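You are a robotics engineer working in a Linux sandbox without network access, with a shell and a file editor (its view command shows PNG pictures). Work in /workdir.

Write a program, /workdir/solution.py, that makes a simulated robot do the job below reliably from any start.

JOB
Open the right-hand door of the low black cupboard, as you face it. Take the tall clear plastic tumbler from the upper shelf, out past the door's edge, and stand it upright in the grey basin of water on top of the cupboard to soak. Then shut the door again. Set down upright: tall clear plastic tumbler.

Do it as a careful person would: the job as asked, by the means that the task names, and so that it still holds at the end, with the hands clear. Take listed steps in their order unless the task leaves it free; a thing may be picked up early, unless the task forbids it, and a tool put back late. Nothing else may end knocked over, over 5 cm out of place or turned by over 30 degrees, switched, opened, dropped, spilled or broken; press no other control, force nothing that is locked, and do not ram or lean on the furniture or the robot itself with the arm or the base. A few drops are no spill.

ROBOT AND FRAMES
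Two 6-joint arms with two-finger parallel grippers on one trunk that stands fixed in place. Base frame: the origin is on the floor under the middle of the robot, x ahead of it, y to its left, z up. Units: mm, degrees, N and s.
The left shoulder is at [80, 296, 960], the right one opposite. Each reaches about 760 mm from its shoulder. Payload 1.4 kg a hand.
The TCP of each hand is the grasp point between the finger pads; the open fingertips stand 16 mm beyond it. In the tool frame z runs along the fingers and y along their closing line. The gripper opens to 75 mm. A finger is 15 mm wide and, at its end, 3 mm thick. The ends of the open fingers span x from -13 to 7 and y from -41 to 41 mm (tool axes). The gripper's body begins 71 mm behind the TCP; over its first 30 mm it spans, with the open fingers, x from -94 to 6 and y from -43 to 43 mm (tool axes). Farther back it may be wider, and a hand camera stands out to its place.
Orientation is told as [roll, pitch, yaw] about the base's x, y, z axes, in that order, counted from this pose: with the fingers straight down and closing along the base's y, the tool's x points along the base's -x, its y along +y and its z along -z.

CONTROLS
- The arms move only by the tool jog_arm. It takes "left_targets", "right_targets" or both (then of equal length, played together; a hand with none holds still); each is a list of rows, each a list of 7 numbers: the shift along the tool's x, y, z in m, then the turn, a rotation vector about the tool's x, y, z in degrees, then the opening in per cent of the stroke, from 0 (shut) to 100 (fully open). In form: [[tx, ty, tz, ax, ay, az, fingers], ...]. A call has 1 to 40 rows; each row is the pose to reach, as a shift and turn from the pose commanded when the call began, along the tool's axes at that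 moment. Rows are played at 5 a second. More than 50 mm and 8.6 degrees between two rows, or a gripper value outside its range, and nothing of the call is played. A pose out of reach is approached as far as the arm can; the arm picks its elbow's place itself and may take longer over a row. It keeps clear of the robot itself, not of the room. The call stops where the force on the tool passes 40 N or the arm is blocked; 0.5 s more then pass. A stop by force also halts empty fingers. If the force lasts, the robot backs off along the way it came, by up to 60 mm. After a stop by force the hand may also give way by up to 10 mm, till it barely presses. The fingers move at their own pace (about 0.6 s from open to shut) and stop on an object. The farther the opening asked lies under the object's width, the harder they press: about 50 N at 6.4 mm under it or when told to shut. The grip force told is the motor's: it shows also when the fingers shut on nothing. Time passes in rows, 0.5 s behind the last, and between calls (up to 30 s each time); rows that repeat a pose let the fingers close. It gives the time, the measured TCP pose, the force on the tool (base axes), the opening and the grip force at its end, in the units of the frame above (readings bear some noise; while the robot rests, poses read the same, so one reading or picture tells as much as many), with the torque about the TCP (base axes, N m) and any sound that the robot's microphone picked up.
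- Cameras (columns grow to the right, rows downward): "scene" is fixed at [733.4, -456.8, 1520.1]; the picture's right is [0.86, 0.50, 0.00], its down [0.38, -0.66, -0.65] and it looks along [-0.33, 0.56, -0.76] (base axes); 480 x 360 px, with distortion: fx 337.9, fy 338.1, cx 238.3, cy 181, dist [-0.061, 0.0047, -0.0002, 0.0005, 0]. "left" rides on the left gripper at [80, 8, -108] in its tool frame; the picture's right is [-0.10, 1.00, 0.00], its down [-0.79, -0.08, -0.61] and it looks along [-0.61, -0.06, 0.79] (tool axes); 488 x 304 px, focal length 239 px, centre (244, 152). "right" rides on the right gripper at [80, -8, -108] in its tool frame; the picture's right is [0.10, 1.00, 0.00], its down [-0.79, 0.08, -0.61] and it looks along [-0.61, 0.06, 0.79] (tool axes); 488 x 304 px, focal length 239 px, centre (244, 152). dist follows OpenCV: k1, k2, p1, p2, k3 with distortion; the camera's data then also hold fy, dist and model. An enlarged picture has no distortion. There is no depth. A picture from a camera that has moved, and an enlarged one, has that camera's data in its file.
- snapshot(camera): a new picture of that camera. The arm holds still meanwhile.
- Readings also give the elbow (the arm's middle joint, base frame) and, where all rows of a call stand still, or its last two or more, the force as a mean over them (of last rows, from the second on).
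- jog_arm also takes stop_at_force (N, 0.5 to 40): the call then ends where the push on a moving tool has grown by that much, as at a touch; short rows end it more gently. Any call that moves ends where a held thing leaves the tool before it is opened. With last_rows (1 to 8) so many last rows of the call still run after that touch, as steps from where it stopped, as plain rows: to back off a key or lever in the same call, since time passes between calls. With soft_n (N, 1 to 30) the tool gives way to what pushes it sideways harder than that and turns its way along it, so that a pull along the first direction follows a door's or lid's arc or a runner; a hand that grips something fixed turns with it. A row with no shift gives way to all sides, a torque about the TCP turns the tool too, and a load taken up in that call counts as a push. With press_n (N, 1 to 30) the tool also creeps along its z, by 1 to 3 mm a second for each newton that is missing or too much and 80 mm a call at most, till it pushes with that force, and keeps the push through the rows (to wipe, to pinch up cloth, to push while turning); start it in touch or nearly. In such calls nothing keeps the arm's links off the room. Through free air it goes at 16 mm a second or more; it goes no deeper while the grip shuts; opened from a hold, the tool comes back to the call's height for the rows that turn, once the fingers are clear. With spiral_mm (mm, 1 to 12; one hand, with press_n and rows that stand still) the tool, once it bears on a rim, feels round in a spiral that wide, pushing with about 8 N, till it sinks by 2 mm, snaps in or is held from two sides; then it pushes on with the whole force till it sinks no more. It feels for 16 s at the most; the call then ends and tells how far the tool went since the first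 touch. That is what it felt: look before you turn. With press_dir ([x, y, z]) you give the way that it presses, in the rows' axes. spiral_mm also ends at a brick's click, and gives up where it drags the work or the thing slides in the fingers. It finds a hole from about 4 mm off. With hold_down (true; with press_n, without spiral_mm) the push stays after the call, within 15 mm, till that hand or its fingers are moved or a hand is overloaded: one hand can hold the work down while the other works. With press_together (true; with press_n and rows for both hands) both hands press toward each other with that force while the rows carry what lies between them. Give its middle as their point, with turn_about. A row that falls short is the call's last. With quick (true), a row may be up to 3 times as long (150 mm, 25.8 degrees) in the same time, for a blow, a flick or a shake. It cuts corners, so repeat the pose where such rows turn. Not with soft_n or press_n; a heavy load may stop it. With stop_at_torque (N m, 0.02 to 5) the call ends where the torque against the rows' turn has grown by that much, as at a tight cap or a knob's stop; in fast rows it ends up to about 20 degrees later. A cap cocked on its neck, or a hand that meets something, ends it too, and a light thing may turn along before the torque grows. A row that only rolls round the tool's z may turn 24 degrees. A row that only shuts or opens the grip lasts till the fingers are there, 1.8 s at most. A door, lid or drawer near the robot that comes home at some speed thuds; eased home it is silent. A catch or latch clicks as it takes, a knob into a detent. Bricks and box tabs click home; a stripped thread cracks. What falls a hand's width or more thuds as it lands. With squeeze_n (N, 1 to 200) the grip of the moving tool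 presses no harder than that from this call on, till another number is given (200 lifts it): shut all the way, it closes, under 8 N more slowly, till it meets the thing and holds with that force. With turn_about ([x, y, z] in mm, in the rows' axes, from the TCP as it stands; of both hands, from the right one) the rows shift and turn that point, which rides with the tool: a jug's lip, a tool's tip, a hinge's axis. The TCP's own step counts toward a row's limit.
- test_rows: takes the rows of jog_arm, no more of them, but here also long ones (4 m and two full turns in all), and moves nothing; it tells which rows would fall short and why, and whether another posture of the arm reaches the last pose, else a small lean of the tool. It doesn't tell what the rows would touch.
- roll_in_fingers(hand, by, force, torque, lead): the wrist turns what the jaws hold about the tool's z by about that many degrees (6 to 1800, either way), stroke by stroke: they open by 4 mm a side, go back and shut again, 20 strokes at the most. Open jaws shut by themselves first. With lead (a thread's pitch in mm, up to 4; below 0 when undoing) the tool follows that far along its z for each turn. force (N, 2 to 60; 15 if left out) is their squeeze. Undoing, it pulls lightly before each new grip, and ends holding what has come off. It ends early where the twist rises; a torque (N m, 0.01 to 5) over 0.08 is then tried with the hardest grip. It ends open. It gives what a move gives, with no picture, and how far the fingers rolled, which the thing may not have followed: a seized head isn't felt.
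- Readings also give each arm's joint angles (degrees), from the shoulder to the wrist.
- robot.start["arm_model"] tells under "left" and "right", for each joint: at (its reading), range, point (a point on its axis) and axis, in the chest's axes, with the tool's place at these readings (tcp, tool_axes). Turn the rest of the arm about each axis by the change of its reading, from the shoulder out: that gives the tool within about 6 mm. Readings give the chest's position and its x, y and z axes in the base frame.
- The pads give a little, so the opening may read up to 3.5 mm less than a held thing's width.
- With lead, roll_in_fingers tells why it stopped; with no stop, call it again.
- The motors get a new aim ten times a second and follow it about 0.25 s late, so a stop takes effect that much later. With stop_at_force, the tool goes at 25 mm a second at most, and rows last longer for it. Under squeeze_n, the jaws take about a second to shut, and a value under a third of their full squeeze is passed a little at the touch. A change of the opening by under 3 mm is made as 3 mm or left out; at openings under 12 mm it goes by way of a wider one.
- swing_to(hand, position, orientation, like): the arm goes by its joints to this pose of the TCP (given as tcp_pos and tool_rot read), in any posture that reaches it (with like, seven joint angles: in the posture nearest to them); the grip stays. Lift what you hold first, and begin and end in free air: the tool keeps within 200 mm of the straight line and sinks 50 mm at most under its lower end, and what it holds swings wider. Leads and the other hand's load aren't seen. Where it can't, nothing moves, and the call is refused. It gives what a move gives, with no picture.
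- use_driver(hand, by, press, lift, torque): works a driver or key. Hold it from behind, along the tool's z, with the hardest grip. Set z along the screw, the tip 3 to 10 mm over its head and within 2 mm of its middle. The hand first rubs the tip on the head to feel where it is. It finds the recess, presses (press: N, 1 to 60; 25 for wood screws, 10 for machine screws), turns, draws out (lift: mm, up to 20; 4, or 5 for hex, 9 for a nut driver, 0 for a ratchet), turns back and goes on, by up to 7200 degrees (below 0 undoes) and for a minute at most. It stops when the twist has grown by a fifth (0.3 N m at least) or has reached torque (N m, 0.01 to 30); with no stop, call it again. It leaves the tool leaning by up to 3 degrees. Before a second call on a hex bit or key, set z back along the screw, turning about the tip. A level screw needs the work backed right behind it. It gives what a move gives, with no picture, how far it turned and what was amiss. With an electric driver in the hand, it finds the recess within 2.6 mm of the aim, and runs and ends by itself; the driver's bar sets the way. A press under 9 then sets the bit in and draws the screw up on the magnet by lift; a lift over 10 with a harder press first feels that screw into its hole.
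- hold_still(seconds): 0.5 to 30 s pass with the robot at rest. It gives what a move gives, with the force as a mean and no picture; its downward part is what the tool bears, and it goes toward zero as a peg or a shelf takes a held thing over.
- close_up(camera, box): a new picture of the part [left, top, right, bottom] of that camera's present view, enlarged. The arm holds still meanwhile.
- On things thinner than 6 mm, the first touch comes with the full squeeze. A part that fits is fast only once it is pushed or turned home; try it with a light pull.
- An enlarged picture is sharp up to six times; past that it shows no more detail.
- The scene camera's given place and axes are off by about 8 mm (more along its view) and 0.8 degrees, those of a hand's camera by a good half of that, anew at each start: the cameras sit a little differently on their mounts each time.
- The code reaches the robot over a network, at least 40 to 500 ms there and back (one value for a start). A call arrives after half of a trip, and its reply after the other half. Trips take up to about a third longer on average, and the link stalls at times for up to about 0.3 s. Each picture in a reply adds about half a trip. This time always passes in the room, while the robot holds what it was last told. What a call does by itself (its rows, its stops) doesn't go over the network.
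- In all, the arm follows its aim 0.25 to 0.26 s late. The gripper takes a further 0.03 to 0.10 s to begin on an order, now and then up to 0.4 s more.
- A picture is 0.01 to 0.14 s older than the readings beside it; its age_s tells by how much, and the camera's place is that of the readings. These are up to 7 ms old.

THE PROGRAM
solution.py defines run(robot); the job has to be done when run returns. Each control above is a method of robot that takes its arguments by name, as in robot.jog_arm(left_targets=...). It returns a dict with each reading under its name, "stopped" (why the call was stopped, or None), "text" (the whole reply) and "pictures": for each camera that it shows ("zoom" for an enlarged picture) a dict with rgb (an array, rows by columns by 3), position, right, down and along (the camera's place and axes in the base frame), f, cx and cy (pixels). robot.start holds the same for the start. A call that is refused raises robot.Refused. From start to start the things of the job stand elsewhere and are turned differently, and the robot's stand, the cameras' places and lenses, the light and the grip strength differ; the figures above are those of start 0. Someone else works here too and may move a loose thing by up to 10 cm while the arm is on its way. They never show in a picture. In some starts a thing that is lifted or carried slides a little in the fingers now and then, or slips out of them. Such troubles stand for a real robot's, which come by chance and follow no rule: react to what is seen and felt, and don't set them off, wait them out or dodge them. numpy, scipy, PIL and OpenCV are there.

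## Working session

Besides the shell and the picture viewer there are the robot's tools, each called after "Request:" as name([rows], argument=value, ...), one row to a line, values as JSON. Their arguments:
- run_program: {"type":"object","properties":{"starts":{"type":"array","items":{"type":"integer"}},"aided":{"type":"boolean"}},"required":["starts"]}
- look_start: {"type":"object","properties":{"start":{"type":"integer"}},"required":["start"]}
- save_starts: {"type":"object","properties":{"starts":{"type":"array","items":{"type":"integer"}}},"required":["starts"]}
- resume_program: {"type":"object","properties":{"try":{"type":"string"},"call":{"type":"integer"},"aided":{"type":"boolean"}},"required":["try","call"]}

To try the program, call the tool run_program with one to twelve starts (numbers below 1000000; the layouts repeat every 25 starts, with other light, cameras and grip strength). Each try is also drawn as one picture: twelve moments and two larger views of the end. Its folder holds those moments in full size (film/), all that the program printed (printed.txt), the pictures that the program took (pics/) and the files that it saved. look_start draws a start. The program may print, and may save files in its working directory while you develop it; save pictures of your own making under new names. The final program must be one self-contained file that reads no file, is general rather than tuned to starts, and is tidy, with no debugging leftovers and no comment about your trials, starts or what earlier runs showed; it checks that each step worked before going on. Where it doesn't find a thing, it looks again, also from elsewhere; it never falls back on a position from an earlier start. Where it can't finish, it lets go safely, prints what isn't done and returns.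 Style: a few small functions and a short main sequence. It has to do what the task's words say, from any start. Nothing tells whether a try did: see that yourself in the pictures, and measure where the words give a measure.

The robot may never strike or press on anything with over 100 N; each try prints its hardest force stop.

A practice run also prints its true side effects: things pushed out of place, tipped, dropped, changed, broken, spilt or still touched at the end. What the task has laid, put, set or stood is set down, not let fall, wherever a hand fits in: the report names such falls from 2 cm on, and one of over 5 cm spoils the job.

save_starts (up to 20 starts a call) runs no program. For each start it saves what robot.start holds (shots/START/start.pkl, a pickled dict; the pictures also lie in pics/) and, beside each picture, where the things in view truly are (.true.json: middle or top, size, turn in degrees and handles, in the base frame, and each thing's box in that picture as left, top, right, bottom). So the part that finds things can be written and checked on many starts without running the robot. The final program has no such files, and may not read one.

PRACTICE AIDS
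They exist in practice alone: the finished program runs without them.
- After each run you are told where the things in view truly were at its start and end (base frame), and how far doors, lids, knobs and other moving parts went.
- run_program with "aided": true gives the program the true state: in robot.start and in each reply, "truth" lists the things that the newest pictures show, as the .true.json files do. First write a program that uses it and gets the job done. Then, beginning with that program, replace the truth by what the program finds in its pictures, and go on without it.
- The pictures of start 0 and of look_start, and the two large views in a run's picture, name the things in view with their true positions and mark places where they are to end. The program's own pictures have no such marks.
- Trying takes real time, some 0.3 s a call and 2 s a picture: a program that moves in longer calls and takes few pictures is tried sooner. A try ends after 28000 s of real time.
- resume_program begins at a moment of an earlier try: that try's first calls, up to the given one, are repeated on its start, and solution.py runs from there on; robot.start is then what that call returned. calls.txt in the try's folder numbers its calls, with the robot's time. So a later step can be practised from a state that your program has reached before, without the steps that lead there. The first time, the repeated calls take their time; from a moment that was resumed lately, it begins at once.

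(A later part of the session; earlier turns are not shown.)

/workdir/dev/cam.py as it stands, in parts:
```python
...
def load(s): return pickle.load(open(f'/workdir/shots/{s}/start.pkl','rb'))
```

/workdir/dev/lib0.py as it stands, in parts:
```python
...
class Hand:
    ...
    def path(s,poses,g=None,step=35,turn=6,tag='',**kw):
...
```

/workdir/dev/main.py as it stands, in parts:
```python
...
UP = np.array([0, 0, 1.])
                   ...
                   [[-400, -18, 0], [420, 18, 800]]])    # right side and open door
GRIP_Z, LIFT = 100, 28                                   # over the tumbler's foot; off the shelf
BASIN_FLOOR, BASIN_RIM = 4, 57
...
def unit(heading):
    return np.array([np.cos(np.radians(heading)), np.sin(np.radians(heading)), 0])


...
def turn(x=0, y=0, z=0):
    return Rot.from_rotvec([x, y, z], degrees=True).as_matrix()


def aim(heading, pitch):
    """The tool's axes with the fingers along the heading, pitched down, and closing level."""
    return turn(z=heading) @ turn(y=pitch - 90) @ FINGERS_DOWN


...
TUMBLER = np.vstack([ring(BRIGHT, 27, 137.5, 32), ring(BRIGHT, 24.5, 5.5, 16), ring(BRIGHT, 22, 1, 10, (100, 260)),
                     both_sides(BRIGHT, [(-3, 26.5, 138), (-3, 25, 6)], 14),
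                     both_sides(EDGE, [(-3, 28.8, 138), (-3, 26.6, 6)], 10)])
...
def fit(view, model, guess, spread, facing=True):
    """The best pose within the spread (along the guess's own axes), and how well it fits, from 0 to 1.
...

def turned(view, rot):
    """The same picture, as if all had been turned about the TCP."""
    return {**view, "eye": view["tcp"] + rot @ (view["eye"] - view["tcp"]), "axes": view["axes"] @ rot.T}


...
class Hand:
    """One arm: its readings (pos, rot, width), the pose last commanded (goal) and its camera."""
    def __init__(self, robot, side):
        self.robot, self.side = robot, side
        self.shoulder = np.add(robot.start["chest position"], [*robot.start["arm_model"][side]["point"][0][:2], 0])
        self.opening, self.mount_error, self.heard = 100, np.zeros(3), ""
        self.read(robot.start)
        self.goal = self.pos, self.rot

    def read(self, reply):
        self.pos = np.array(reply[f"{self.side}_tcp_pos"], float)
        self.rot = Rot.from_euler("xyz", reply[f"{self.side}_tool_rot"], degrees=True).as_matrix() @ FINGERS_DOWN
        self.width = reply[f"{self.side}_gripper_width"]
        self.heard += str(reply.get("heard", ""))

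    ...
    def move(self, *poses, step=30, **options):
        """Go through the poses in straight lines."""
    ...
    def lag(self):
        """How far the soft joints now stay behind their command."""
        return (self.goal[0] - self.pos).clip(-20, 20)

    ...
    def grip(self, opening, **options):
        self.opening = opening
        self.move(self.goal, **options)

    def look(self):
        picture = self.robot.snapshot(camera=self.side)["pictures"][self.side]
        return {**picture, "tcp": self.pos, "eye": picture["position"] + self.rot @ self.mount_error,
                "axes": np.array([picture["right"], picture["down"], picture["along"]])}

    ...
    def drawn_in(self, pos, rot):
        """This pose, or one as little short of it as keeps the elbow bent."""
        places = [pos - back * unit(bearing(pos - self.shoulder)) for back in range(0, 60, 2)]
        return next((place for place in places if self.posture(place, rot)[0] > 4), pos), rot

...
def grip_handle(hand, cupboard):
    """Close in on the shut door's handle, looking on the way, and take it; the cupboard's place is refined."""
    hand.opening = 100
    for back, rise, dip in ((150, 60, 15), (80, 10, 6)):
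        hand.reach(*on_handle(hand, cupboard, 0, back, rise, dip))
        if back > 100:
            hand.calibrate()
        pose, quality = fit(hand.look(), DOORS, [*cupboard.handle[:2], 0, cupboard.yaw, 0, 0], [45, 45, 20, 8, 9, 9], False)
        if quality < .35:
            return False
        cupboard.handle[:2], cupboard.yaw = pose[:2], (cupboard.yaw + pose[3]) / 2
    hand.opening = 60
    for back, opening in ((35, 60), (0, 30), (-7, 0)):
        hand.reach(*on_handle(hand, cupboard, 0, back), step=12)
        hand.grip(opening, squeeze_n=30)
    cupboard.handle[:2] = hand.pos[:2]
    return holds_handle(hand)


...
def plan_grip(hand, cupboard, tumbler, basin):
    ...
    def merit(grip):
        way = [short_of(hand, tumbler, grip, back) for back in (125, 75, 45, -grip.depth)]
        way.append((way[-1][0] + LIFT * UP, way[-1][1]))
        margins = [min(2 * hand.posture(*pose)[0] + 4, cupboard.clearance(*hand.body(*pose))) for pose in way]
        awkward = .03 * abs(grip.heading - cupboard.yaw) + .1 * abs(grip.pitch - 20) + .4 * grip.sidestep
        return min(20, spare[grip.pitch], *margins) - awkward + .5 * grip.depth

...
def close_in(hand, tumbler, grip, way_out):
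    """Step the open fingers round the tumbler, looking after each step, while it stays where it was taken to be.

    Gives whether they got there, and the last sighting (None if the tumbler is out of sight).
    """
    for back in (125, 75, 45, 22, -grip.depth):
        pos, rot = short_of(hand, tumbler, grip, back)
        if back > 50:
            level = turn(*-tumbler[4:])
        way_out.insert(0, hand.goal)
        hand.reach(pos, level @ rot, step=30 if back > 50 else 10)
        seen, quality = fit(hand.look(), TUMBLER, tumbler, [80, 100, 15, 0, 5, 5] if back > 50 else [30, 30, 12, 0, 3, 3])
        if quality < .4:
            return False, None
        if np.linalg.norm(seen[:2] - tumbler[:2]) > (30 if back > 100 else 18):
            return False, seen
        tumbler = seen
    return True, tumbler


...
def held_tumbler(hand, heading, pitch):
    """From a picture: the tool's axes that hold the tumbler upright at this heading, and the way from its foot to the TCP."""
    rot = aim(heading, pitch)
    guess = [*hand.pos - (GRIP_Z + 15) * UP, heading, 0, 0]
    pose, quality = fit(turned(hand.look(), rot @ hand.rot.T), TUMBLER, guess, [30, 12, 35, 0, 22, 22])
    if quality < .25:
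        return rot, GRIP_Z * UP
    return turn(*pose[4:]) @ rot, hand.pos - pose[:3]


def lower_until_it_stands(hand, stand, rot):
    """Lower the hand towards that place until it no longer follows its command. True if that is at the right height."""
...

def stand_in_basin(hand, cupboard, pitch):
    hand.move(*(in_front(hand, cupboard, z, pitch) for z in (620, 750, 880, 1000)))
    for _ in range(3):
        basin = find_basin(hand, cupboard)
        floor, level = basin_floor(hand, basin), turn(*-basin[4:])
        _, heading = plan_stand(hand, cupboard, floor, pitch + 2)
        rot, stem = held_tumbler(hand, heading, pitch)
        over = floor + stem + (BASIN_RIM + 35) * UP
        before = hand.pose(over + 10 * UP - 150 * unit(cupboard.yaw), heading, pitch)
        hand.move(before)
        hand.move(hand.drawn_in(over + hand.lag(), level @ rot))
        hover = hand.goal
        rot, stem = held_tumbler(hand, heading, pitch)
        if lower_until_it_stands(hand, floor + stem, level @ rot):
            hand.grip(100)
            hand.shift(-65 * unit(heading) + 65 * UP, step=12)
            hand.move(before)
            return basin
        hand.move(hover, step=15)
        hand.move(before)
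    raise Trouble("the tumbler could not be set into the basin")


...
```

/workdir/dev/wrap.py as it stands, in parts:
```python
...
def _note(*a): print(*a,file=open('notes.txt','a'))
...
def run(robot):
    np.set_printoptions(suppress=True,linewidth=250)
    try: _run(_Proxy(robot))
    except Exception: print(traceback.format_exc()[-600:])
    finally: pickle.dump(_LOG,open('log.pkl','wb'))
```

View /workdir/pics/sheet.png

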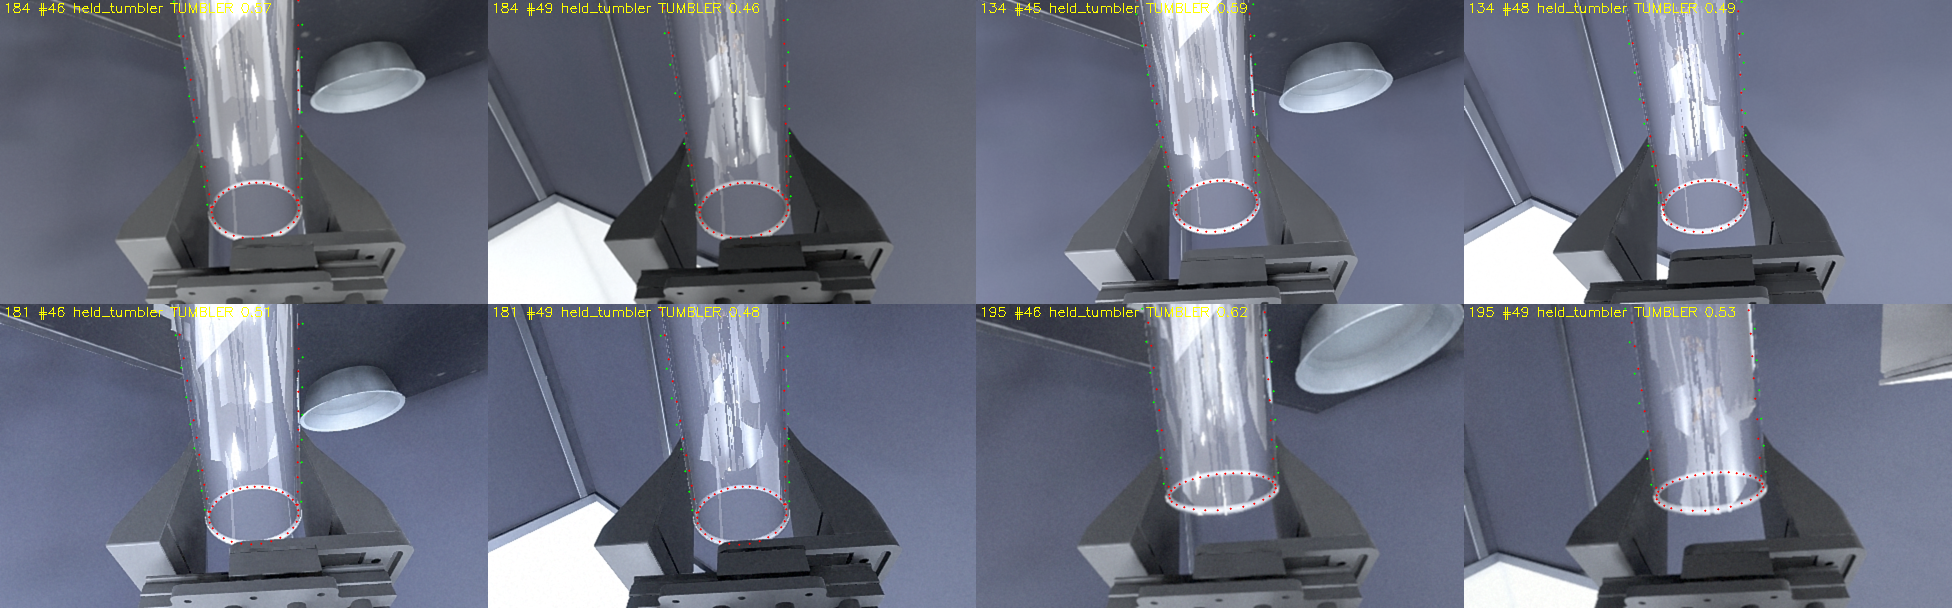

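```bash
cd /workdir/dev; python - <<'E'
import pickle,numpy as np,glob
for r in ['027_start184','023_start134','024_start150','027_start181']:
    L=[x for x in pickle.load(open('/workdir/runs/'+r+'/log.pkl','rb')) if x[0]!='fit']
    d=[]
    for (k0,a),(k,b) in zip(L,L[1:]):
        if k=='snapshot': d.append(round(max(np.linalg.norm(np.subtract(a[s+'_tcp_pos'],b[s+'_tcp_pos'])) for s in('left','right')),1))
    print(r,[float(x) for x in d])
E
python - <<'E'
s=open('/workdir/dev/main.py').read()
def rep(a,b):
    global s
    assert s.count(a)==1,a
    s=s.replace(a,b)
rep("GRIP_Z, LIFT = 100, 28                                   #","GRIP_Z, LIFT = 90, 28                                    #")
rep("+ .5 * grip.depth","+ .3 * grip.depth")
rep("""        picture = self.robot.snapshot(camera=self.side)["pictures"][self.side]
""","""        reply = self.robot.snapshot(camera=self.side)
        self.read(reply)
        picture = reply["pictures"][self.side]
""")
rep("""        if quality < .4:
            return False, None""","""        if quality < .35:
            return False, None""")
rep("""    rot = aim(heading, pitch)
    guess = [*hand.pos - (GRIP_Z + 15) * UP, heading, 0, 0]
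    pose, quality = fit(turned(hand.look(), rot @ hand.rot.T), TUMBLER, guess, [30, 12, 35, 0, 22, 22])
    if quality < .25:
        return rot, GRIP_Z * UP
    return turn(*pose[4:]) @ rot, hand.pos - pose[:3]
""","""    view = turned(hand.look(), aim(0, pitch) @ hand.rot.T)
    pose, quality = fit(view, TUMBLER, [*hand.pos - [3, 0, GRIP_Z + 22], 0, 0, 0], [15, 3, 35, 0, 3, 22])
    if quality < .25:
        return aim(heading, pitch), GRIP_Z * UP
    return turn(z=heading) @ turn(*pose[4:]) @ aim(0, pitch), turn(z=heading) @ (hand.pos - pose[:3])
""")
rep("""def stand_in_basin(""",'''def set_down(hand, floor, level, heading, pitch):
    """Lower the tumbler onto the basin's floor, and anew if it has tilted in the fingers meanwhile. True if it got there."""
    rot, stem = held_tumbler(hand, heading, pitch)
    for tries_left in (2, 1, 0):
        if not lower_until_it_stands(hand, floor + stem, level @ rot):
            return False
        before, (rot, stem) = rot, held_tumbler(hand, heading, pitch)
        if np.degrees(Rot.from_matrix(rot @ before.T).magnitude()) < 4 or not tries_left:
            return True
        hand.move(hand.drawn_in(floor + stem + 55 * UP + hand.lag(), level @ rot), step=10)


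def stand_in_basin(''')
rep("""        rot, stem = held_tumbler(hand, heading, pitch)
        if lower_until_it_stands(hand, floor + stem, level @ rot):
            hand.grip(100)""","""        if set_down(hand, floor, level, heading, pitch):
            hand.grip(100)""")
open('/workdir/dev/main.py','w').write(s)
E
cat > fault.py <<'E'


# ======== development: a made-up lean at the set-down, to learn how much the tumbler tolerates
_run2=run;_S={};_ht=held_tumbler
def held_tumbler(hand,heading,pitch):
    rot,stem=_ht(hand,heading,pitch);t=turn(*_S['lean']*unit(heading+90));return t@rot,t@stem
def run(robot):
    g=np.random.default_rng(int(abs(sum(robot.start['left_joint angles'])+sum(robot.start['left_ft_force']))*1000))
    _S.update(lean=int(g.choice([-8,6,9,12])));_note('    FAULT',_S)
    _run2(robot)
E
cd ..; cat dev/main.py dev/wrap.py dev/fault.py > solution.py; python -m pyflakes dev/main.py; python -c "import solution"
```

```text
Traceback (most recent call last):
  File "<stdin>", line 6, in <module>
  File "<stdin>", line 6, in <genexpr>
KeyError: 'left_tcp_pos'
python3.13: No module named pyflakes
```

Request:
run_program(starts=[176,177,178,186,193])

```text
start 176: the program ran to its end; ended at 3 s after 3 calls; force stops 0; side effects: none; picture: runs/029_start176/film.png
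truly, at the start (base frame, mm): right black cupboard door middle [534.0, 224.0, 441.0], turned to 0.0 degrees (shut 0.0, open 108.0); water basin top [646.0, 352.0, 804.0], turned 167.0 degrees; carton front flap middle [432.0, 501.0, 998.0], turned to -0.0 degrees (shut 0.0, open 200.0); carton right flap middle [502.0, 469.0, 994.0], turned to -0.0 degrees (shut 0.0, open 200.0); spares carton middle [466.0, 523.0, 896.0], turned -57.0 degrees; carton back flap middle [501.0, 546.0, 998.0], turned to -0.0 degrees (shut 0.0, open 200.0); water basin middle [646.0, 352.0, 829.0], turned 167.0 degrees
truly, at the end (base frame, mm): right black cupboard door middle [534.0, 224.0, 441.0], turned to 0.0 degrees (shut 0.0, open 108.0); water basin top [646.0, 352.0, 804.0], turned 167.0 degrees; carton front flap middle [432.0, 501.0, 998.0], turned to -0.0 degrees (shut 0.0, open 200.0); carton right flap middle [502.0, 469.0, 994.0], turned to -0.0 degrees (shut 0.0, open 200.0); carton back flap middle [501.0, 546.0, 998.0], turned to -0.0 degrees (shut 0.0, open 200.0); spares carton middle [466.0, 523.0, 896.0], turned -57.0 degrees; water basin middle [646.0, 352.0, 829.0], turned 167.0 degrees
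truly, parts that move: right black cupboard door turns from 0 (shut) to 108 (open) degrees: 0 at the start, 0 to 0 on the way, 0 at the end; carton front flap turns from 0 (shut) to 200 (open) degrees: -0 at the start, -0 to -0 on the way, -0 at the end; carton right flap turns from 0 (shut) to 200 (open) degrees: -0 at the start, -0 to -0 on the way, -0 at the end; carton back flap turns from 0 (shut) to 200 (open) degrees: -0 at the start, -0 to -0 on the way, -0 at the end
ght)
  File "solution.py", line 374, in take_handle
    cupboard = find_cupboard(hand)
  File "solution.py", line 330, in find_cupboard
    pose, quality = fit(hand.look(), DOORS, [*ahead[:2], 0, bearing(ahead), 0, 0], [220, 250, 15, 40, 8, 8], False)
                        ~~~~~~~~~^^
  File "solution.py", line 275, in look
    self.read(reply)
    ~~~~~~~~~^^^^^^^
  File "solution.py", line 666, in _r
    h=self.side;p=np.array(o[h+'_tcp_pos']);R=Rot.from_euler('xyz',o[h+'_tool_rot'],degrees=True).as_matrix()@FINGERS_DOWN
                           ~^^^^^^^^^^^^^^
KeyError: 'right_tcp_pos'

start 177: the program ran to its end; ended at 3 s after 3 calls; force stops 0; side effects: none; picture: runs/029_start177/film.png
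truly, at the start (base frame, mm): right black cupboard door middle [499.0, 188.0, 441.0], turned to 0.0 degrees (shut 0.0, open 108.0); water basin top [654.0, 238.0, 804.0], turned -18.0 degrees; carton front flap middle [397.0, 466.0, 998.0], turned to -0.0 degrees (shut 0.0, open 200.0); carton right flap middle [467.0, 433.0, 994.0], turned to -0.0 degrees (shut 0.0, open 200.0); spares carton middle [431.0, 488.0, 896.0], turned -57.0 degrees; carton back flap middle [465.0, 510.0, 998.0], turned to -0.0 degrees (shut 0.0, open 200.0); water basin middle [654.0, 238.0, 829.0], turned -18.0 degrees
truly, at the end (base frame, mm): right black cupboard door middle [499.0, 188.0, 441.0], turned to 0.0 degrees (shut 0.0, open 108.0); water basin top [654.0, 238.0, 804.0], turned -18.0 degrees; carton front flap middle [397.0, 466.0, 998.0], turned to -0.0 degrees (shut 0.0, open 200.0); carton right flap middle [467.0, 433.0, 994.0], turned to -0.0 degrees (shut 0.0, open 200.0); carton back flap middle [465.0, 510.0, 998.0], turned to -0.0 degrees (shut 0.0, open 200.0); spares carton middle [431.0, 488.0, 896.0], turned -57.0 degrees; water basin middle [654.0, 238.0, 829.0], turned -18.0 degrees
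truly, parts that move: right black cupboard door turns from 0 (shut) to 108 (open) degrees: 0 at the start, 0 to 0 on the way, 0 at the end; carton front flap turns from 0 (shut) to 200 (open) degrees: -0 at the start, -0 to -0 on the way, -0 at the end; carton right flap turns from 0 (shut) to 200 (open) degrees: -0 at the start, -0 to -0 on the way, -0 at the end; carton back flap turns from 0 (shut) to 200 (open) degrees: -0 at the start, -0 to -0 on the way, -0 at the end
ght)
  File "solution.py", line 374, in take_handle
    cupboard = find_cupboard(hand)
  File "solution.py", line 330, in find_cupboard
    pose, quality = fit(hand.look(), DOORS, [*ahead[:2], 0, bearing(ahead), 0, 0], [220, 250, 15, 40, 8, 8], False)
                        ~~~~~~~~~^^
  File "solution.py", line 275, in look
    self.read(reply)
    ~~~~~~~~~^^^^^^^
  File "solution.py", line 666, in _r
    h=self.side;p=np.array(o[h+'_tcp_pos']);R=Rot.from_euler('xyz',o[h+'_tool_rot'],degrees=True).as_matrix()@FINGERS_DOWN
                           ~^^^^^^^^^^^^^^
KeyError: 'right_tcp_pos'

start 178: the program ran to its end; ended at 3 s after 3 calls; force stops 0; side effects: none; picture: runs/029_start178/film.png
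truly, at the start (base frame, mm): right black cupboard door middle [569.0, 118.0, 441.0], turned to 0.0 degrees (shut 0.0, open 108.0); water basin top [669.0, 221.0, 804.0], turned -132.0 degrees; carton front flap middle [468.0, 395.0, 998.0], turned to -0.0 degrees (shut 0.0, open 200.0); carton right flap middle [537.0, 363.0, 994.0], turned to -0.0 degrees (shut 0.0, open 200.0); spares carton middle [502.0, 417.0, 896.0], turned -57.0 degrees; carton back flap middle [536.0, 439.0, 998.0], turned to -0.0 degrees (shut 0.0, open 200.0); water basin middle [669.0, 221.0, 829.0], turned -132.0 degrees
truly, at the end (base frame, mm): right black cupboard door middle [569.0, 118.0, 441.0], turned to 0.0 degrees (shut 0.0, open 108.0); water basin top [669.0, 221.0, 804.0], turned -132.0 degrees; carton front flap middle [468.0, 395.0, 998.0], turned to -0.0 degrees (shut 0.0, open 200.0); carton right flap middle [537.0, 363.0, 994.0], turned to -0.0 degrees (shut 0.0, open 200.0); carton left flap middle [467.0, 472.0, 994.0], turned to -0.0 degrees (shut 0.0, open 200.0); carton back flap middle [536.0, 439.0, 998.0], turned to -0.0 degrees (shut 0.0, open 200.0); spares carton middle [502.0, 417.0, 896.0], turned -57.0 degrees
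truly, parts that move: right black cupboard door turns from 0 (shut) to 108 (open) degrees: 0 at the start, 0 to 0 on the way, 0 at the end; carton front flap turns from 0 (shut) to 200 (open) degrees: -0 at the start, -0 to -0 on the way, -0 at the end; carton right flap turns from 0 (shut) to 200 (open) degrees: -0 at the start, -0 to -0 on the way, -0 at the end; carton back flap turns from 0 (shut) to 200 (open) degrees: -0 at the start, -0 to -0 on the way, -0 at the end; carton left flap turns from 0 (shut) to 200 (open) degrees: -0 at the start, -0 to -0 on the way, -0 at the end
ght)
  File "solution.py", line 374, in take_handle
    cupboard = find_cupboard(hand)
  File "solution.py", line 330, in find_cupboard
    pose, quality = fit(hand.look(), DOORS, [*ahead[:2], 0, bearing(ahead), 0, 0], [220, 250, 15, 40, 8, 8], False)
                        ~~~~~~~~~^^
  File "solution.py", line 275, in look
    self.read(reply)
    ~~~~~~~~~^^^^^^^
  File "solution.py", line 666, in _r
    h=self.side;p=np.array(o[h+'_tcp_pos']);R=Rot.from_euler('xyz',o[h+'_tool_rot'],degrees=True).as_matrix()@FINGERS_DOWN
                           ~^^^^^^^^^^^^^^
KeyError: 'right_tcp_pos'

start 186: the program ran to its end; ended at 2 s after 3 calls; force stops 0; side effects: none; picture: runs/029_start186/film.png
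truly, at the start (base frame, mm): right black cupboard door middle [499.0, 259.0, 441.0], turned to 0.0 degrees (shut 0.0, open 108.0); water basin top [675.0, 417.0, 804.0], turned -5.0 degrees; carton front flap middle [397.0, 537.0, 998.0], turned to -0.0 degrees (shut 0.0, open 200.0); carton right flap middle [467.0, 504.0, 994.0], turned to -0.0 degrees (shut 0.0, open 200.0); spares carton middle [431.0, 559.0, 896.0], turned -57.0 degrees; carton back flap middle [465.0, 581.0, 998.0], turned to -0.0 degrees (shut 0.0, open 200.0)
truly, at the end (base frame, mm): right black cupboard door middle [499.0, 259.0, 441.0], turned to 0.0 degrees (shut 0.0, open 108.0); water basin top [675.0, 417.0, 804.0], turned -5.0 degrees; carton right flap middle [467.0, 504.0, 994.0], turned to -0.0 degrees (shut 0.0, open 200.0); carton front flap middle [397.0, 537.0, 998.0], turned to -0.0 degrees (shut 0.0, open 200.0); carton back flap middle [465.0, 581.0, 998.0], turned to -0.0 degrees (shut 0.0, open 200.0); spares carton middle [431.0, 559.0, 896.0], turned -57.0 degrees
truly, parts that move: right black cupboard door turns from 0 (shut) to 108 (open) degrees: 0 at the start, 0 to 0 on the way, 0 at the end; carton front flap turns from 0 (shut) to 200 (open) degrees: -0 at the start, -0 to -0 on the way, -0 at the end; carton right flap turns from 0 (shut) to 200 (open) degrees: -0 at the start, -0 to -0 on the way, -0 at the end; carton back flap turns from 0 (shut) to 200 (open) degrees: -0 at the start, -0 to -0 on the way, -0 at the end
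ght)
  File "solution.py", line 374, in take_handle
    cupboard = find_cupboard(hand)
  File "solution.py", line 330, in find_cupboard
    pose, quality = fit(hand.look(), DOORS, [*ahead[:2], 0, bearing(ahead), 0, 0], [220, 250, 15, 40, 8, 8], False)
                        ~~~~~~~~~^^
  File "solution.py", line 275, in look
    self.read(reply)
    ~~~~~~~~~^^^^^^^
  File "solution.py", line 666, in _r
    h=self.side;p=np.array(o[h+'_tcp_pos']);R=Rot.from_euler('xyz',o[h+'_tool_rot'],degrees=True).as_matrix()@FINGERS_DOWN
                           ~^^^^^^^^^^^^^^
KeyError: 'right_tcp_pos'

start 193: the program ran to its end; ended at 2 s after 3 calls; force stops 0; side effects: none; picture: runs/029_start193/film.png
truly, at the start (base frame, mm): right black cupboard door middle [534.0, 224.0, 441.0], turned to 0.0 degrees (shut 0.0, open 108.0); water basin top [614.0, 298.0, 804.0], turned -157.0 degrees; carton front flap middle [432.0, 501.0, 998.0], turned to -0.0 degrees (shut 0.0, open 200.0); carton right flap middle [502.0, 469.0, 994.0], turned to -0.0 degrees (shut 0.0, open 200.0); spares carton middle [466.0, 523.0, 896.0], turned -57.0 degrees; carton back flap middle [501.0, 546.0, 998.0], turned to -0.0 degrees (shut 0.0, open 200.0); water basin middle [614.0, 298.0, 829.0], turned -157.0 degrees
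truly, at the end (base frame, mm): right black cupboard door middle [534.0, 224.0, 441.0], turned to 0.0 degrees (shut 0.0, open 108.0); water basin top [614.0, 298.0, 804.0], turned -157.0 degrees; carton front flap middle [432.0, 501.0, 998.0], turned to -0.0 degrees (shut 0.0, open 200.0); carton right flap middle [502.0, 469.0, 994.0], turned to -0.0 degrees (shut 0.0, open 200.0); carton back flap middle [501.0, 546.0, 998.0], turned to -0.0 degrees (shut 0.0, open 200.0); spares carton middle [466.0, 523.0, 896.0], turned -57.0 degrees; water basin middle [614.0, 298.0, 829.0], turned -157.0 degrees
truly, parts that move: right black cupboard door turns from 0 (shut) to 108 (open) degrees: 0 at the start, 0 to 0 on the way, 0 at the end; carton front flap turns from 0 (shut) to 200 (open) degrees: -0 at the start, -0 to -0 on the way, -0 at the end; carton right flap turns from 0 (shut) to 200 (open) degrees: -0 at the start, -0 to -0 on the way, -0 at the end; carton back flap turns from 0 (shut) to 200 (open) degrees: -0 at the start, -0 to -0 on the way, -0 at the end
ght)
  File "solution.py", line 374, in take_handle
    cupboard = find_cupboard(hand)
  File "solution.py", line 330, in find_cupboard
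    pose, quality = fit(hand.look(), DOORS, [*ahead[:2], 0, bearing(ahead), 0, 0], [220, 250, 15, 40, 8, 8], False)
                        ~~~~~~~~~^^
  File "solution.py", line 275, in look
    self.read(reply)
    ~~~~~~~~~^^^^^^^
  File "solution.py", line 666, in _r
    h=self.side;p=np.array(o[h+'_tcp_pos']);R=Rot.from_euler('xyz',o[h+'_tool_rot'],degrees=True).as_matrix()@FINGERS_DOWN
                           ~^^^^^^^^^^^^^^
KeyError: 'right_tcp_pos'
```

```bash
cd /workdir/dev; python - <<'E'
s=open('/workdir/dev/main.py').read()
def rep(a,b):
    global s
    assert s.count(a)==1,a
    s=s.replace(a,b)
rep("""        reply = self.robot.snapshot(camera=self.side)
        self.read(reply)
        picture = reply["pictures"][self.side]
        return {**picture, "tcp": self.pos, "eye": picture["position"] + self.rot @ self.mount_error,
                "axes": np.array([picture["right"], picture["down"], picture["along"]])}
""","""        \"\"\"A new picture. The arm may have settled since its last reading, so its pose is renewed from the camera's.\"\"\"
        picture = self.robot.snapshot(camera=self.side)["pictures"][self.side]
        axes = camera_axes(picture)
        self.rot = Rot.from_matrix(axes.T @ self.mount_axes).as_matrix()
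        self.pos = picture["position"] - self.rot @ self.mount
        return {**picture, "tcp": self.pos, "eye": picture["position"] + self.rot @ self.mount_error, "axes": axes}
""")
rep("""        self.goal = self.pos, self.rot

    def read(""","""        self.goal = self.pos, self.rot
        picture = robot.start["pictures"][side]
        self.mount, self.mount_axes = (picture["position"] - self.pos) @ self.rot, camera_axes(picture) @ self.rot

    def read(""")
rep("""def turned(view, rot):""","""def camera_axes(picture):
    return np.array([picture["right"], picture["down"], picture["along"]])


def turned(view, rot):""")
open('/workdir/dev/main.py','w').write(s)
E
python - <<'E'
import pickle,glob,json,numpy as np,sys
sys.path.insert(0,'/workdir/dev');import main as M
np.set_printoptions(suppress=True,precision=1,linewidth=200)
# the mount, from the saved starts
for k in (0,1,2):
    class Rb: start=pickle.load(open('/workdir/shots/%d/start.pkl'%k,'rb'))
    for side in('left','right'): print(k,side,M.Hand(Rb,side).mount,end='   ')
    print()
# replay: pose from the camera against the last reading
for r in ['027_start184','023_start134','024_start150','027_start181']:
    L=pickle.load(open('/workdir/runs/'+r+'/log.pkl','rb'));out=[];last=None
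    for k,o in L:
        if k in('jog_arm','swing_to'): last=o
        if k=='fit':
            side='right' if o['who'] in('find_cupboard','grip_handle') or (o['who']=='calibrate' and o['n']<12) else 'left'
            class Rb2:
                start=Rb.start
                snapshot=staticmethod(lambda camera:{'pictures':{camera:o['view']}})
            H=M.Hand(Rb2,side);H.read(last);p,R=H.pos,H.rot;H.look()
            out.append('%s %.1f/%.1f'%(o['who'][:4],np.linalg.norm(H.pos-p),np.degrees(M.Rot.from_matrix(H.rot@R.T).magnitude())))
    print(r,', '.join(out))
E
```

```text
0 left [  80.7    8.4 -107. ]   0 right [  80.3   -7.2 -107.1]   
1 left [  79.2    6.7 -106.7]   1 right [  79.5   -8.6 -106.8]   
2 left [  78.8    8.7 -106.3]   2 right [  79.3   -7.8 -106.5]   
027_start184 find 3.6/0.1, cali 2.0/0.1, grip 2.0/0.1, grip 2.1/0.1, find 3.4/0.4, cali 2.8/0.3, find 2.7/0.3, clos 3.2/0.3, clos 2.7/0.2, clos 3.3/0.2, clos 3.4/0.1, clos 3.3/0.2, find 3.5/0.3, held 3.4/0.3, held 10.5/1.7, chec 3.6/0.3, chec 3.6/0.3
023_start134 find 1.9/0.1, cali 1.8/0.1, grip 1.8/0.1, grip 1.8/0.2, find 2.9/0.1, cali 3.0/0.2, find 3.0/0.2, clos 3.4/0.1, clos 3.5/0.1, clos 3.4/0.1, clos 3.3/0.1, clos 3.4/0.1, find 2.3/0.4, held 2.3/0.4, held 8.8/1.6, chec 3.0/0.2, chec 3.0/0.2
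024_start150 find 1.0/0.1, cali 1.0/0.1, grip 1.1/0.2, grip 1.0/0.1, find 1.4/0.2, cali 0.7/0.2, find 0.7/0.2, clos 1.4/0.2, clos 1.6/0.2, clos 1.8/0.1, clos 1.5/0.1, clos 1.7/0.2, find 1.5/0.1, held 1.5/0.1, held 2.0/0.2, chec 1.3/0.1, chec 1.3/0.1
027_start181 find 1.4/0.1, cali 1.1/0.1, grip 1.1/0.1, grip 1.2/0.1, find 1.6/0.3, cali 1.8/0.1, find 1.9/0.1, clos 2.1/0.1, clos 2.2/0.1, clos 2.5/0.2, clos 1.9/0.2, clos 1.7/0.2, find 2.0/0.1, held 1.9/0.1, held 3.0/0.1, chec 2.3/0.1, chec 2.3/0.1
```

```bash
cd /workdir; sed -i 's/    except Exception: print(traceback.format_exc()\[-600:\])\n//' dev/wrap.py; python - <<'E'
s=open('/workdir/dev/wrap.py').read()
s=s.replace("    except Exception: print(traceback.format_exc()[-600:])\n","")
open('/workdir/dev/wrap.py','w').write(s)
E
tail -5 dev/wrap.py; cat dev/main.py dev/wrap.py dev/fault.py > solution.py; python -c "import solution"
```

```text
        return call
def run(robot):
    np.set_printoptions(suppress=True,linewidth=250)
    try: _run(_Proxy(robot))
    finally: pickle.dump(_LOG,open('log.pkl','wb'))
```

Request:
run_program(starts=[176])

```text
start 176: the program ran to its end; ended at 120 s after 83 calls; force stops 0; side effects: none; picture: runs/030_start176/film.png
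truly, at the start (base frame, mm): right black cupboard door middle [534.0, 224.0, 441.0], turned to 0.0 degrees (shut 0.0, open 108.0); water basin top [646.0, 352.0, 804.0], turned 167.0 degrees; carton front flap middle [432.0, 501.0, 998.0], turned to -0.0 degrees (shut 0.0, open 200.0); carton right flap middle [502.0, 469.0, 994.0], turned to -0.0 degrees (shut 0.0, open 200.0); spares carton middle [466.0, 523.0, 896.0], turned -57.0 degrees; carton back flap middle [501.0, 546.0, 998.0], turned to -0.0 degrees (shut 0.0, open 200.0); water basin middle [646.0, 352.0, 829.0], turned 167.0 degrees
truly, at the end (base frame, mm): right black cupboard door middle [534.0, 224.0, 441.0], turned to 0.0 degrees (shut 0.0, open 108.0); tall tumbler middle [654.0, 349.0, 874.0], turned -40.0 degrees; water basin top [646.0, 352.0, 804.0], turned 167.0 degrees; carton front flap middle [432.0, 501.0, 998.0], turned to -0.0 degrees (shut 0.0, open 200.0); carton right flap middle [502.0, 469.0, 994.0], turned to -0.0 degrees (shut 0.0, open 200.0); carton back flap middle [501.0, 546.0, 998.0], turned to -0.0 degrees (shut 0.0, open 200.0); spares carton middle [466.0, 523.0, 896.0], turned -57.0 degrees; water basin middle [646.0, 352.0, 829.0], turned 167.0 degrees; left black cupboard door middle [252.0, 506.0, 441.0], turned to 0.0 degrees (shut 0.0, open 108.0)
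truly, parts that move: right black cupboard door turns from 0 (shut) to 108 (open) degrees: 0 at the start, 0 to 89.8 on the way, 0 at the end; carton front flap turns from 0 (shut) to 200 (open) degrees: -0 at the start, -0 to -0 on the way, -0 at the end; carton right flap turns from 0 (shut) to 200 (open) degrees: -0 at the start, -0 to -0 on the way, -0 at the end; carton back flap turns from 0 (shut) to 200 (open) degrees: -0 at the start, -0 to -0 on the way, -0 at the end; left black cupboard door turns from 0 (shut) to 108 (open) degrees: 0 at the start, 0 to 0 on the way, 0 at the end
```

Request:
run_program(starts=[177,178,186,193])

```text
start 177: the program ran to its end; ended at 133 s after 85 calls; force stops 0; side effects: none; picture: runs/031_start177/film.png
truly, at the start (base frame, mm): right black cupboard door middle [499.0, 188.0, 441.0], turned to 0.0 degrees (shut 0.0, open 108.0); water basin top [654.0, 238.0, 804.0], turned -18.0 degrees; carton front flap middle [397.0, 466.0, 998.0], turned to -0.0 degrees (shut 0.0, open 200.0); carton right flap middle [467.0, 433.0, 994.0], turned to -0.0 degrees (shut 0.0, open 200.0); spares carton middle [431.0, 488.0, 896.0], turned -57.0 degrees; carton back flap middle [465.0, 510.0, 998.0], turned to -0.0 degrees (shut 0.0, open 200.0); water basin middle [654.0, 238.0, 829.0], turned -18.0 degrees
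truly, at the end (base frame, mm): right black cupboard door middle [499.0, 188.0, 441.0], turned to 0.0 degrees (shut 0.0, open 108.0); tall tumbler middle [666.0, 225.0, 874.0], turned -53.0 degrees; water basin top [654.0, 238.0, 804.0], turned -18.0 degrees; carton front flap middle [397.0, 466.0, 998.0], turned to -0.0 degrees (shut 0.0, open 200.0); carton right flap middle [467.0, 433.0, 994.0], turned to -0.0 degrees (shut 0.0, open 200.0); carton back flap middle [465.0, 510.0, 998.0], turned to -0.0 degrees (shut 0.0, open 200.0); spares carton middle [431.0, 488.0, 896.0], turned -57.0 degrees; water basin middle [654.0, 238.0, 829.0], turned -18.0 degrees; left black cupboard door middle [217.0, 470.0, 441.0], turned to 0.0 degrees (shut 0.0, open 108.0)
truly, parts that move: right black cupboard door turns from 0 (shut) to 108 (open) degrees: 0 at the start, 0 to 87.1 on the way, 0 at the end; carton front flap turns from 0 (shut) to 200 (open) degrees: -0 at the start, -0 to -0 on the way, -0 at the end; carton right flap turns from 0 (shut) to 200 (open) degrees: -0 at the start, -0 to -0 on the way, -0 at the end; carton back flap turns from 0 (shut) to 200 (open) degrees: -0 at the start, -0 to -0 on the way, -0 at the end; left black cupboard door turns from 0 (shut) to 108 (open) degrees: 0 at the start, 0 to 0 on the way, 0 at the end

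start 178: the program ran to its end; ended at 131 s after 86 calls; force stops 0; side effects: none; picture: runs/031_start178/film.png
truly, at the start (base frame, mm): right black cupboard door middle [569.0, 118.0, 441.0], turned to 0.0 degrees (shut 0.0, open 108.0); water basin top [669.0, 221.0, 804.0], turned -132.0 degrees; carton front flap middle [468.0, 395.0, 998.0], turned to -0.0 degrees (shut 0.0, open 200.0); carton right flap middle [537.0, 363.0, 994.0], turned to -0.0 degrees (shut 0.0, open 200.0); spares carton middle [502.0, 417.0, 896.0], turned -57.0 degrees; carton back flap middle [536.0, 439.0, 998.0], turned to -0.0 degrees (shut 0.0, open 200.0); water basin middle [669.0, 221.0, 829.0], turned -132.0 degrees
truly, at the end (base frame, mm): right black cupboard door middle [569.0, 118.0, 441.0], turned to 0.0 degrees (shut 0.0, open 108.0); tall tumbler middle [660.0, 218.0, 874.0], turned -42.0 degrees; water basin top [669.0, 221.0, 804.0], turned -132.0 degrees; carton front flap middle [468.0, 395.0, 998.0], turned to -0.0 degrees (shut 0.0, open 200.0); carton right flap middle [537.0, 363.0, 994.0], turned to -0.0 degrees (shut 0.0, open 200.0); carton back flap middle [536.0, 439.0, 998.0], turned to -0.0 degrees (shut 0.0, open 200.0); spares carton middle [502.0, 417.0, 896.0], turned -57.0 degrees; water basin middle [669.0, 221.0, 829.0], turned -132.0 degrees; left black cupboard door middle [287.0, 400.0, 441.0], turned to 0.0 degrees (shut 0.0, open 108.0)
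truly, parts that move: right black cupboard door turns from 0 (shut) to 108 (open) degrees: 0 at the start, 0 to 90.7 on the way, 0 at the end; carton front flap turns from 0 (shut) to 200 (open) degrees: -0 at the start, -0 to -0 on the way, -0 at the end; carton right flap turns from 0 (shut) to 200 (open) degrees: -0 at the start, -0 to -0 on the way, -0 at the end; carton back flap turns from 0 (shut) to 200 (open) degrees: -0 at the start, -0 to -0 on the way, -0 at the end; carton left flap turns from 0 (shut) to 200 (open) degrees: -0 at the start, -0 to -0 on the way, -0 at the end; left black cupboard door turns from 0 (shut) to 108 (open) degrees: 0 at the start, 0 to 0 on the way, 0 at the end

start 186: the program ran to its end; ended at 128 s after 88 calls; force stops 0; side effects: none; picture: runs/031_start186/film.png
truly, at the start (base frame, mm): right black cupboard door middle [499.0, 259.0, 441.0], turned to 0.0 degrees (shut 0.0, open 108.0); water basin top [675.0, 417.0, 804.0], turned -5.0 degrees; carton front flap middle [397.0, 537.0, 998.0], turned to -0.0 degrees (shut 0.0, open 200.0); carton right flap middle [467.0, 504.0, 994.0], turned to -0.0 degrees (shut 0.0, open 200.0); spares carton middle [431.0, 559.0, 896.0], turned -57.0 degrees; carton back flap middle [465.0, 581.0, 998.0], turned to -0.0 degrees (shut 0.0, open 200.0)
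truly, at the end (base frame, mm): right black cupboard door middle [499.0, 259.0, 441.0], turned to 0.0 degrees (shut 0.0, open 108.0); tall tumbler middle [664.0, 419.0, 874.0], turned -46.0 degrees; water basin top [675.0, 417.0, 804.0], turned -5.0 degrees; carton right flap middle [467.0, 504.0, 994.0], turned to -0.0 degrees (shut 0.0, open 200.0); carton front flap middle [397.0, 537.0, 998.0], turned to -0.0 degrees (shut 0.0, open 200.0); carton back flap middle [465.0, 581.0, 998.0], turned to -0.0 degrees (shut 0.0, open 200.0); spares carton middle [431.0, 559.0, 896.0], turned -57.0 degrees; left black cupboard door middle [217.0, 541.0, 441.0], turned to 0.0 degrees (shut 0.0, open 108.0); water basin middle [675.0, 417.0, 829.0], turned -5.0 degrees
truly, parts that move: right black cupboard door turns from 0 (shut) to 108 (open) degrees: 0 at the start, 0 to 89 on the way, 0 at the end; carton front flap turns from 0 (shut) to 200 (open) degrees: -0 at the start, -0 to -0 on the way, -0 at the end; carton right flap turns from 0 (shut) to 200 (open) degrees: -0 at the start, -0 to -0 on the way, -0 at the end; carton back flap turns from 0 (shut) to 200 (open) degrees: -0 at the start, -0 to -0 on the way, -0 at the end; left black cupboard door turns from 0 (shut) to 108 (open) degrees: 0 at the start, 0 to 0 on the way, 0 at the end

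start 193: the program ran to its end; ended at 119 s after 85 calls; force stops 0; side effects: none; picture: runs/031_start193/film.png
truly, at the start (base frame, mm): right black cupboard door middle [534.0, 224.0, 441.0], turned to 0.0 degrees (shut 0.0, open 108.0); water basin top [614.0, 298.0, 804.0], turned -157.0 degrees; carton front flap middle [432.0, 501.0, 998.0], turned to -0.0 degrees (shut 0.0, open 200.0); carton right flap middle [502.0, 469.0, 994.0], turned to -0.0 degrees (shut 0.0, open 200.0); spares carton middle [466.0, 523.0, 896.0], turned -57.0 degrees; carton back flap middle [501.0, 546.0, 998.0], turned to -0.0 degrees (shut 0.0, open 200.0); water basin middle [614.0, 298.0, 829.0], turned -157.0 degrees
truly, at the end (base frame, mm): right black cupboard door middle [534.0, 224.0, 441.0], turned to 0.0 degrees (shut 0.0, open 108.0); tall tumbler middle [618.0, 296.0, 874.0], turned -37.0 degrees; water basin top [614.0, 298.0, 804.0], turned -157.0 degrees; carton front flap middle [432.0, 501.0, 998.0], turned to -0.0 degrees (shut 0.0, open 200.0); carton right flap middle [502.0, 469.0, 994.0], turned to -0.0 degrees (shut 0.0, open 200.0); water basin middle [614.0, 298.0, 829.0], turned -157.0 degrees; carton back flap middle [501.0, 546.0, 998.0], turned to -0.0 degrees (shut 0.0, open 200.0); spares carton middle [466.0, 523.0, 896.0], turned -57.0 degrees; left black cupboard door middle [252.0, 506.0, 441.0], turned to 0.0 degrees (shut 0.0, open 108.0)
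truly, parts that move: right black cupboard door turns from 0 (shut) to 108 (open) degrees: 0 at the start, 0 to 89.9 on the way, 0 at the end; carton front flap turns from 0 (shut) to 200 (open) degrees: -0 at the start, -0 to -0 on the way, -0 at the end; carton right flap turns from 0 (shut) to 200 (open) degrees: -0 at the start, -0 to -0 on the way, -0 at the end; carton back flap turns from 0 (shut) to 200 (open) degrees: -0 at the start, -0 to -0 on the way, -0 at the end; left black cupboard door turns from 0 (shut) to 108 (open) degrees: 0 at the start, 0 to 0 on the way, 0 at the end
```

```bash
cd /workdir; grep FAULT runs/03[01]*/notes.txt; python dev/rep.py '030*' '031*' | grep -v 'shut calls' | cut -c1-200
```

```text
runs/030_start176/notes.txt:    FAULT {'lean': -8}
runs/031_start177/notes.txt:    FAULT {'lean': -8}
runs/031_start178/notes.txt:    FAULT {'lean': -8}
runs/031_start186/notes.txt:    FAULT {'lean': 9}
runs/031_start193/notes.txt:    FAULT {'lean': 9}
030_start176 find_cD:70 calibrF:85,88 grip_hD:79,64 find_bB:78,76 find_tF:55 close_T:66,65,72,77,60 held_tT:46,37,32 check_B:79 check_T:48
       plan [45.1 20. 0. 6. ] local [ 52. 235. 452.] hinge [666. 84. 0.] yaw 45.1
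      width 53.0..54.3 stems [87, 88, 88] tilts [[-0.0, 1.0], [0.0, 0.0], [-0.0, 0.0]]
031_start177 find_cD:60 calibrF:77,87 grip_hD:75,63 find_bB:76,60 find_tF:51 close_T:65,62,68,69,58 held_tT:41,37,33 check_B:83 check_T:48
       plan [45.1 20. 0. 6. ] local [ 58. 260. 451.] hinge [612. 59. 0.] yaw 45.1
      width 54.0..54.3 stems [91, 91, 90] tilts [[0.0, 2.0], [1.0, 3.0], [0.0, 2.0]]
031_start178 find_cD:76 calibrF:82,88 grip_hD:80,60 find_bB:75,76 find_tF:47 close_T:63,58,66,67,58 held_tT:60,48,49 check_B:80 check_T:48
       plan [45. 20. 0. 6.] local [ 56. 281. 449.] hinge [711. -26. 0.] yaw 45.0
      width 54.5..55.0 stems [104, 104, 104] tilts [[-0.0, 1.0], [-0.0, 2.0], [-0.0, 2.0]]
031_start186 find_cD:74 calibrF:87,88 grip_hD:82,64 find_bB:76,77 find_tF:43,50 close_T:57,57,66,74,56 held_tT:45,36,41 check_B:76 check_T:41
       plan [45.3 20. 0. 6. ] local [ 76. 276. 450.] hinge [634. 114. 0.] yaw 45.3
      width 54.5..54.5 stems [90, 88, 89] tilts [[0.0, 2.0], [1.0, 1.0], [-0.0, -1.0]]
031_start193 find_cD:70 calibrF:84,90 grip_hD:81,62 find_bB:71,61 find_tF:52 close_T:62,61,70,70,54 held_tT:55,54,55 check_B:84 check_T:48
       plan [44.9 20. 0. 6. ] local [ 55. 261. 449.] hinge [673. 79. 0.] yaw 44.9
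      width 53.9..55.2 stems [106, 106, 107] tilts [[-0.0, 2.0], [0.0, 2.0], [-0.0, 2.0]]
```

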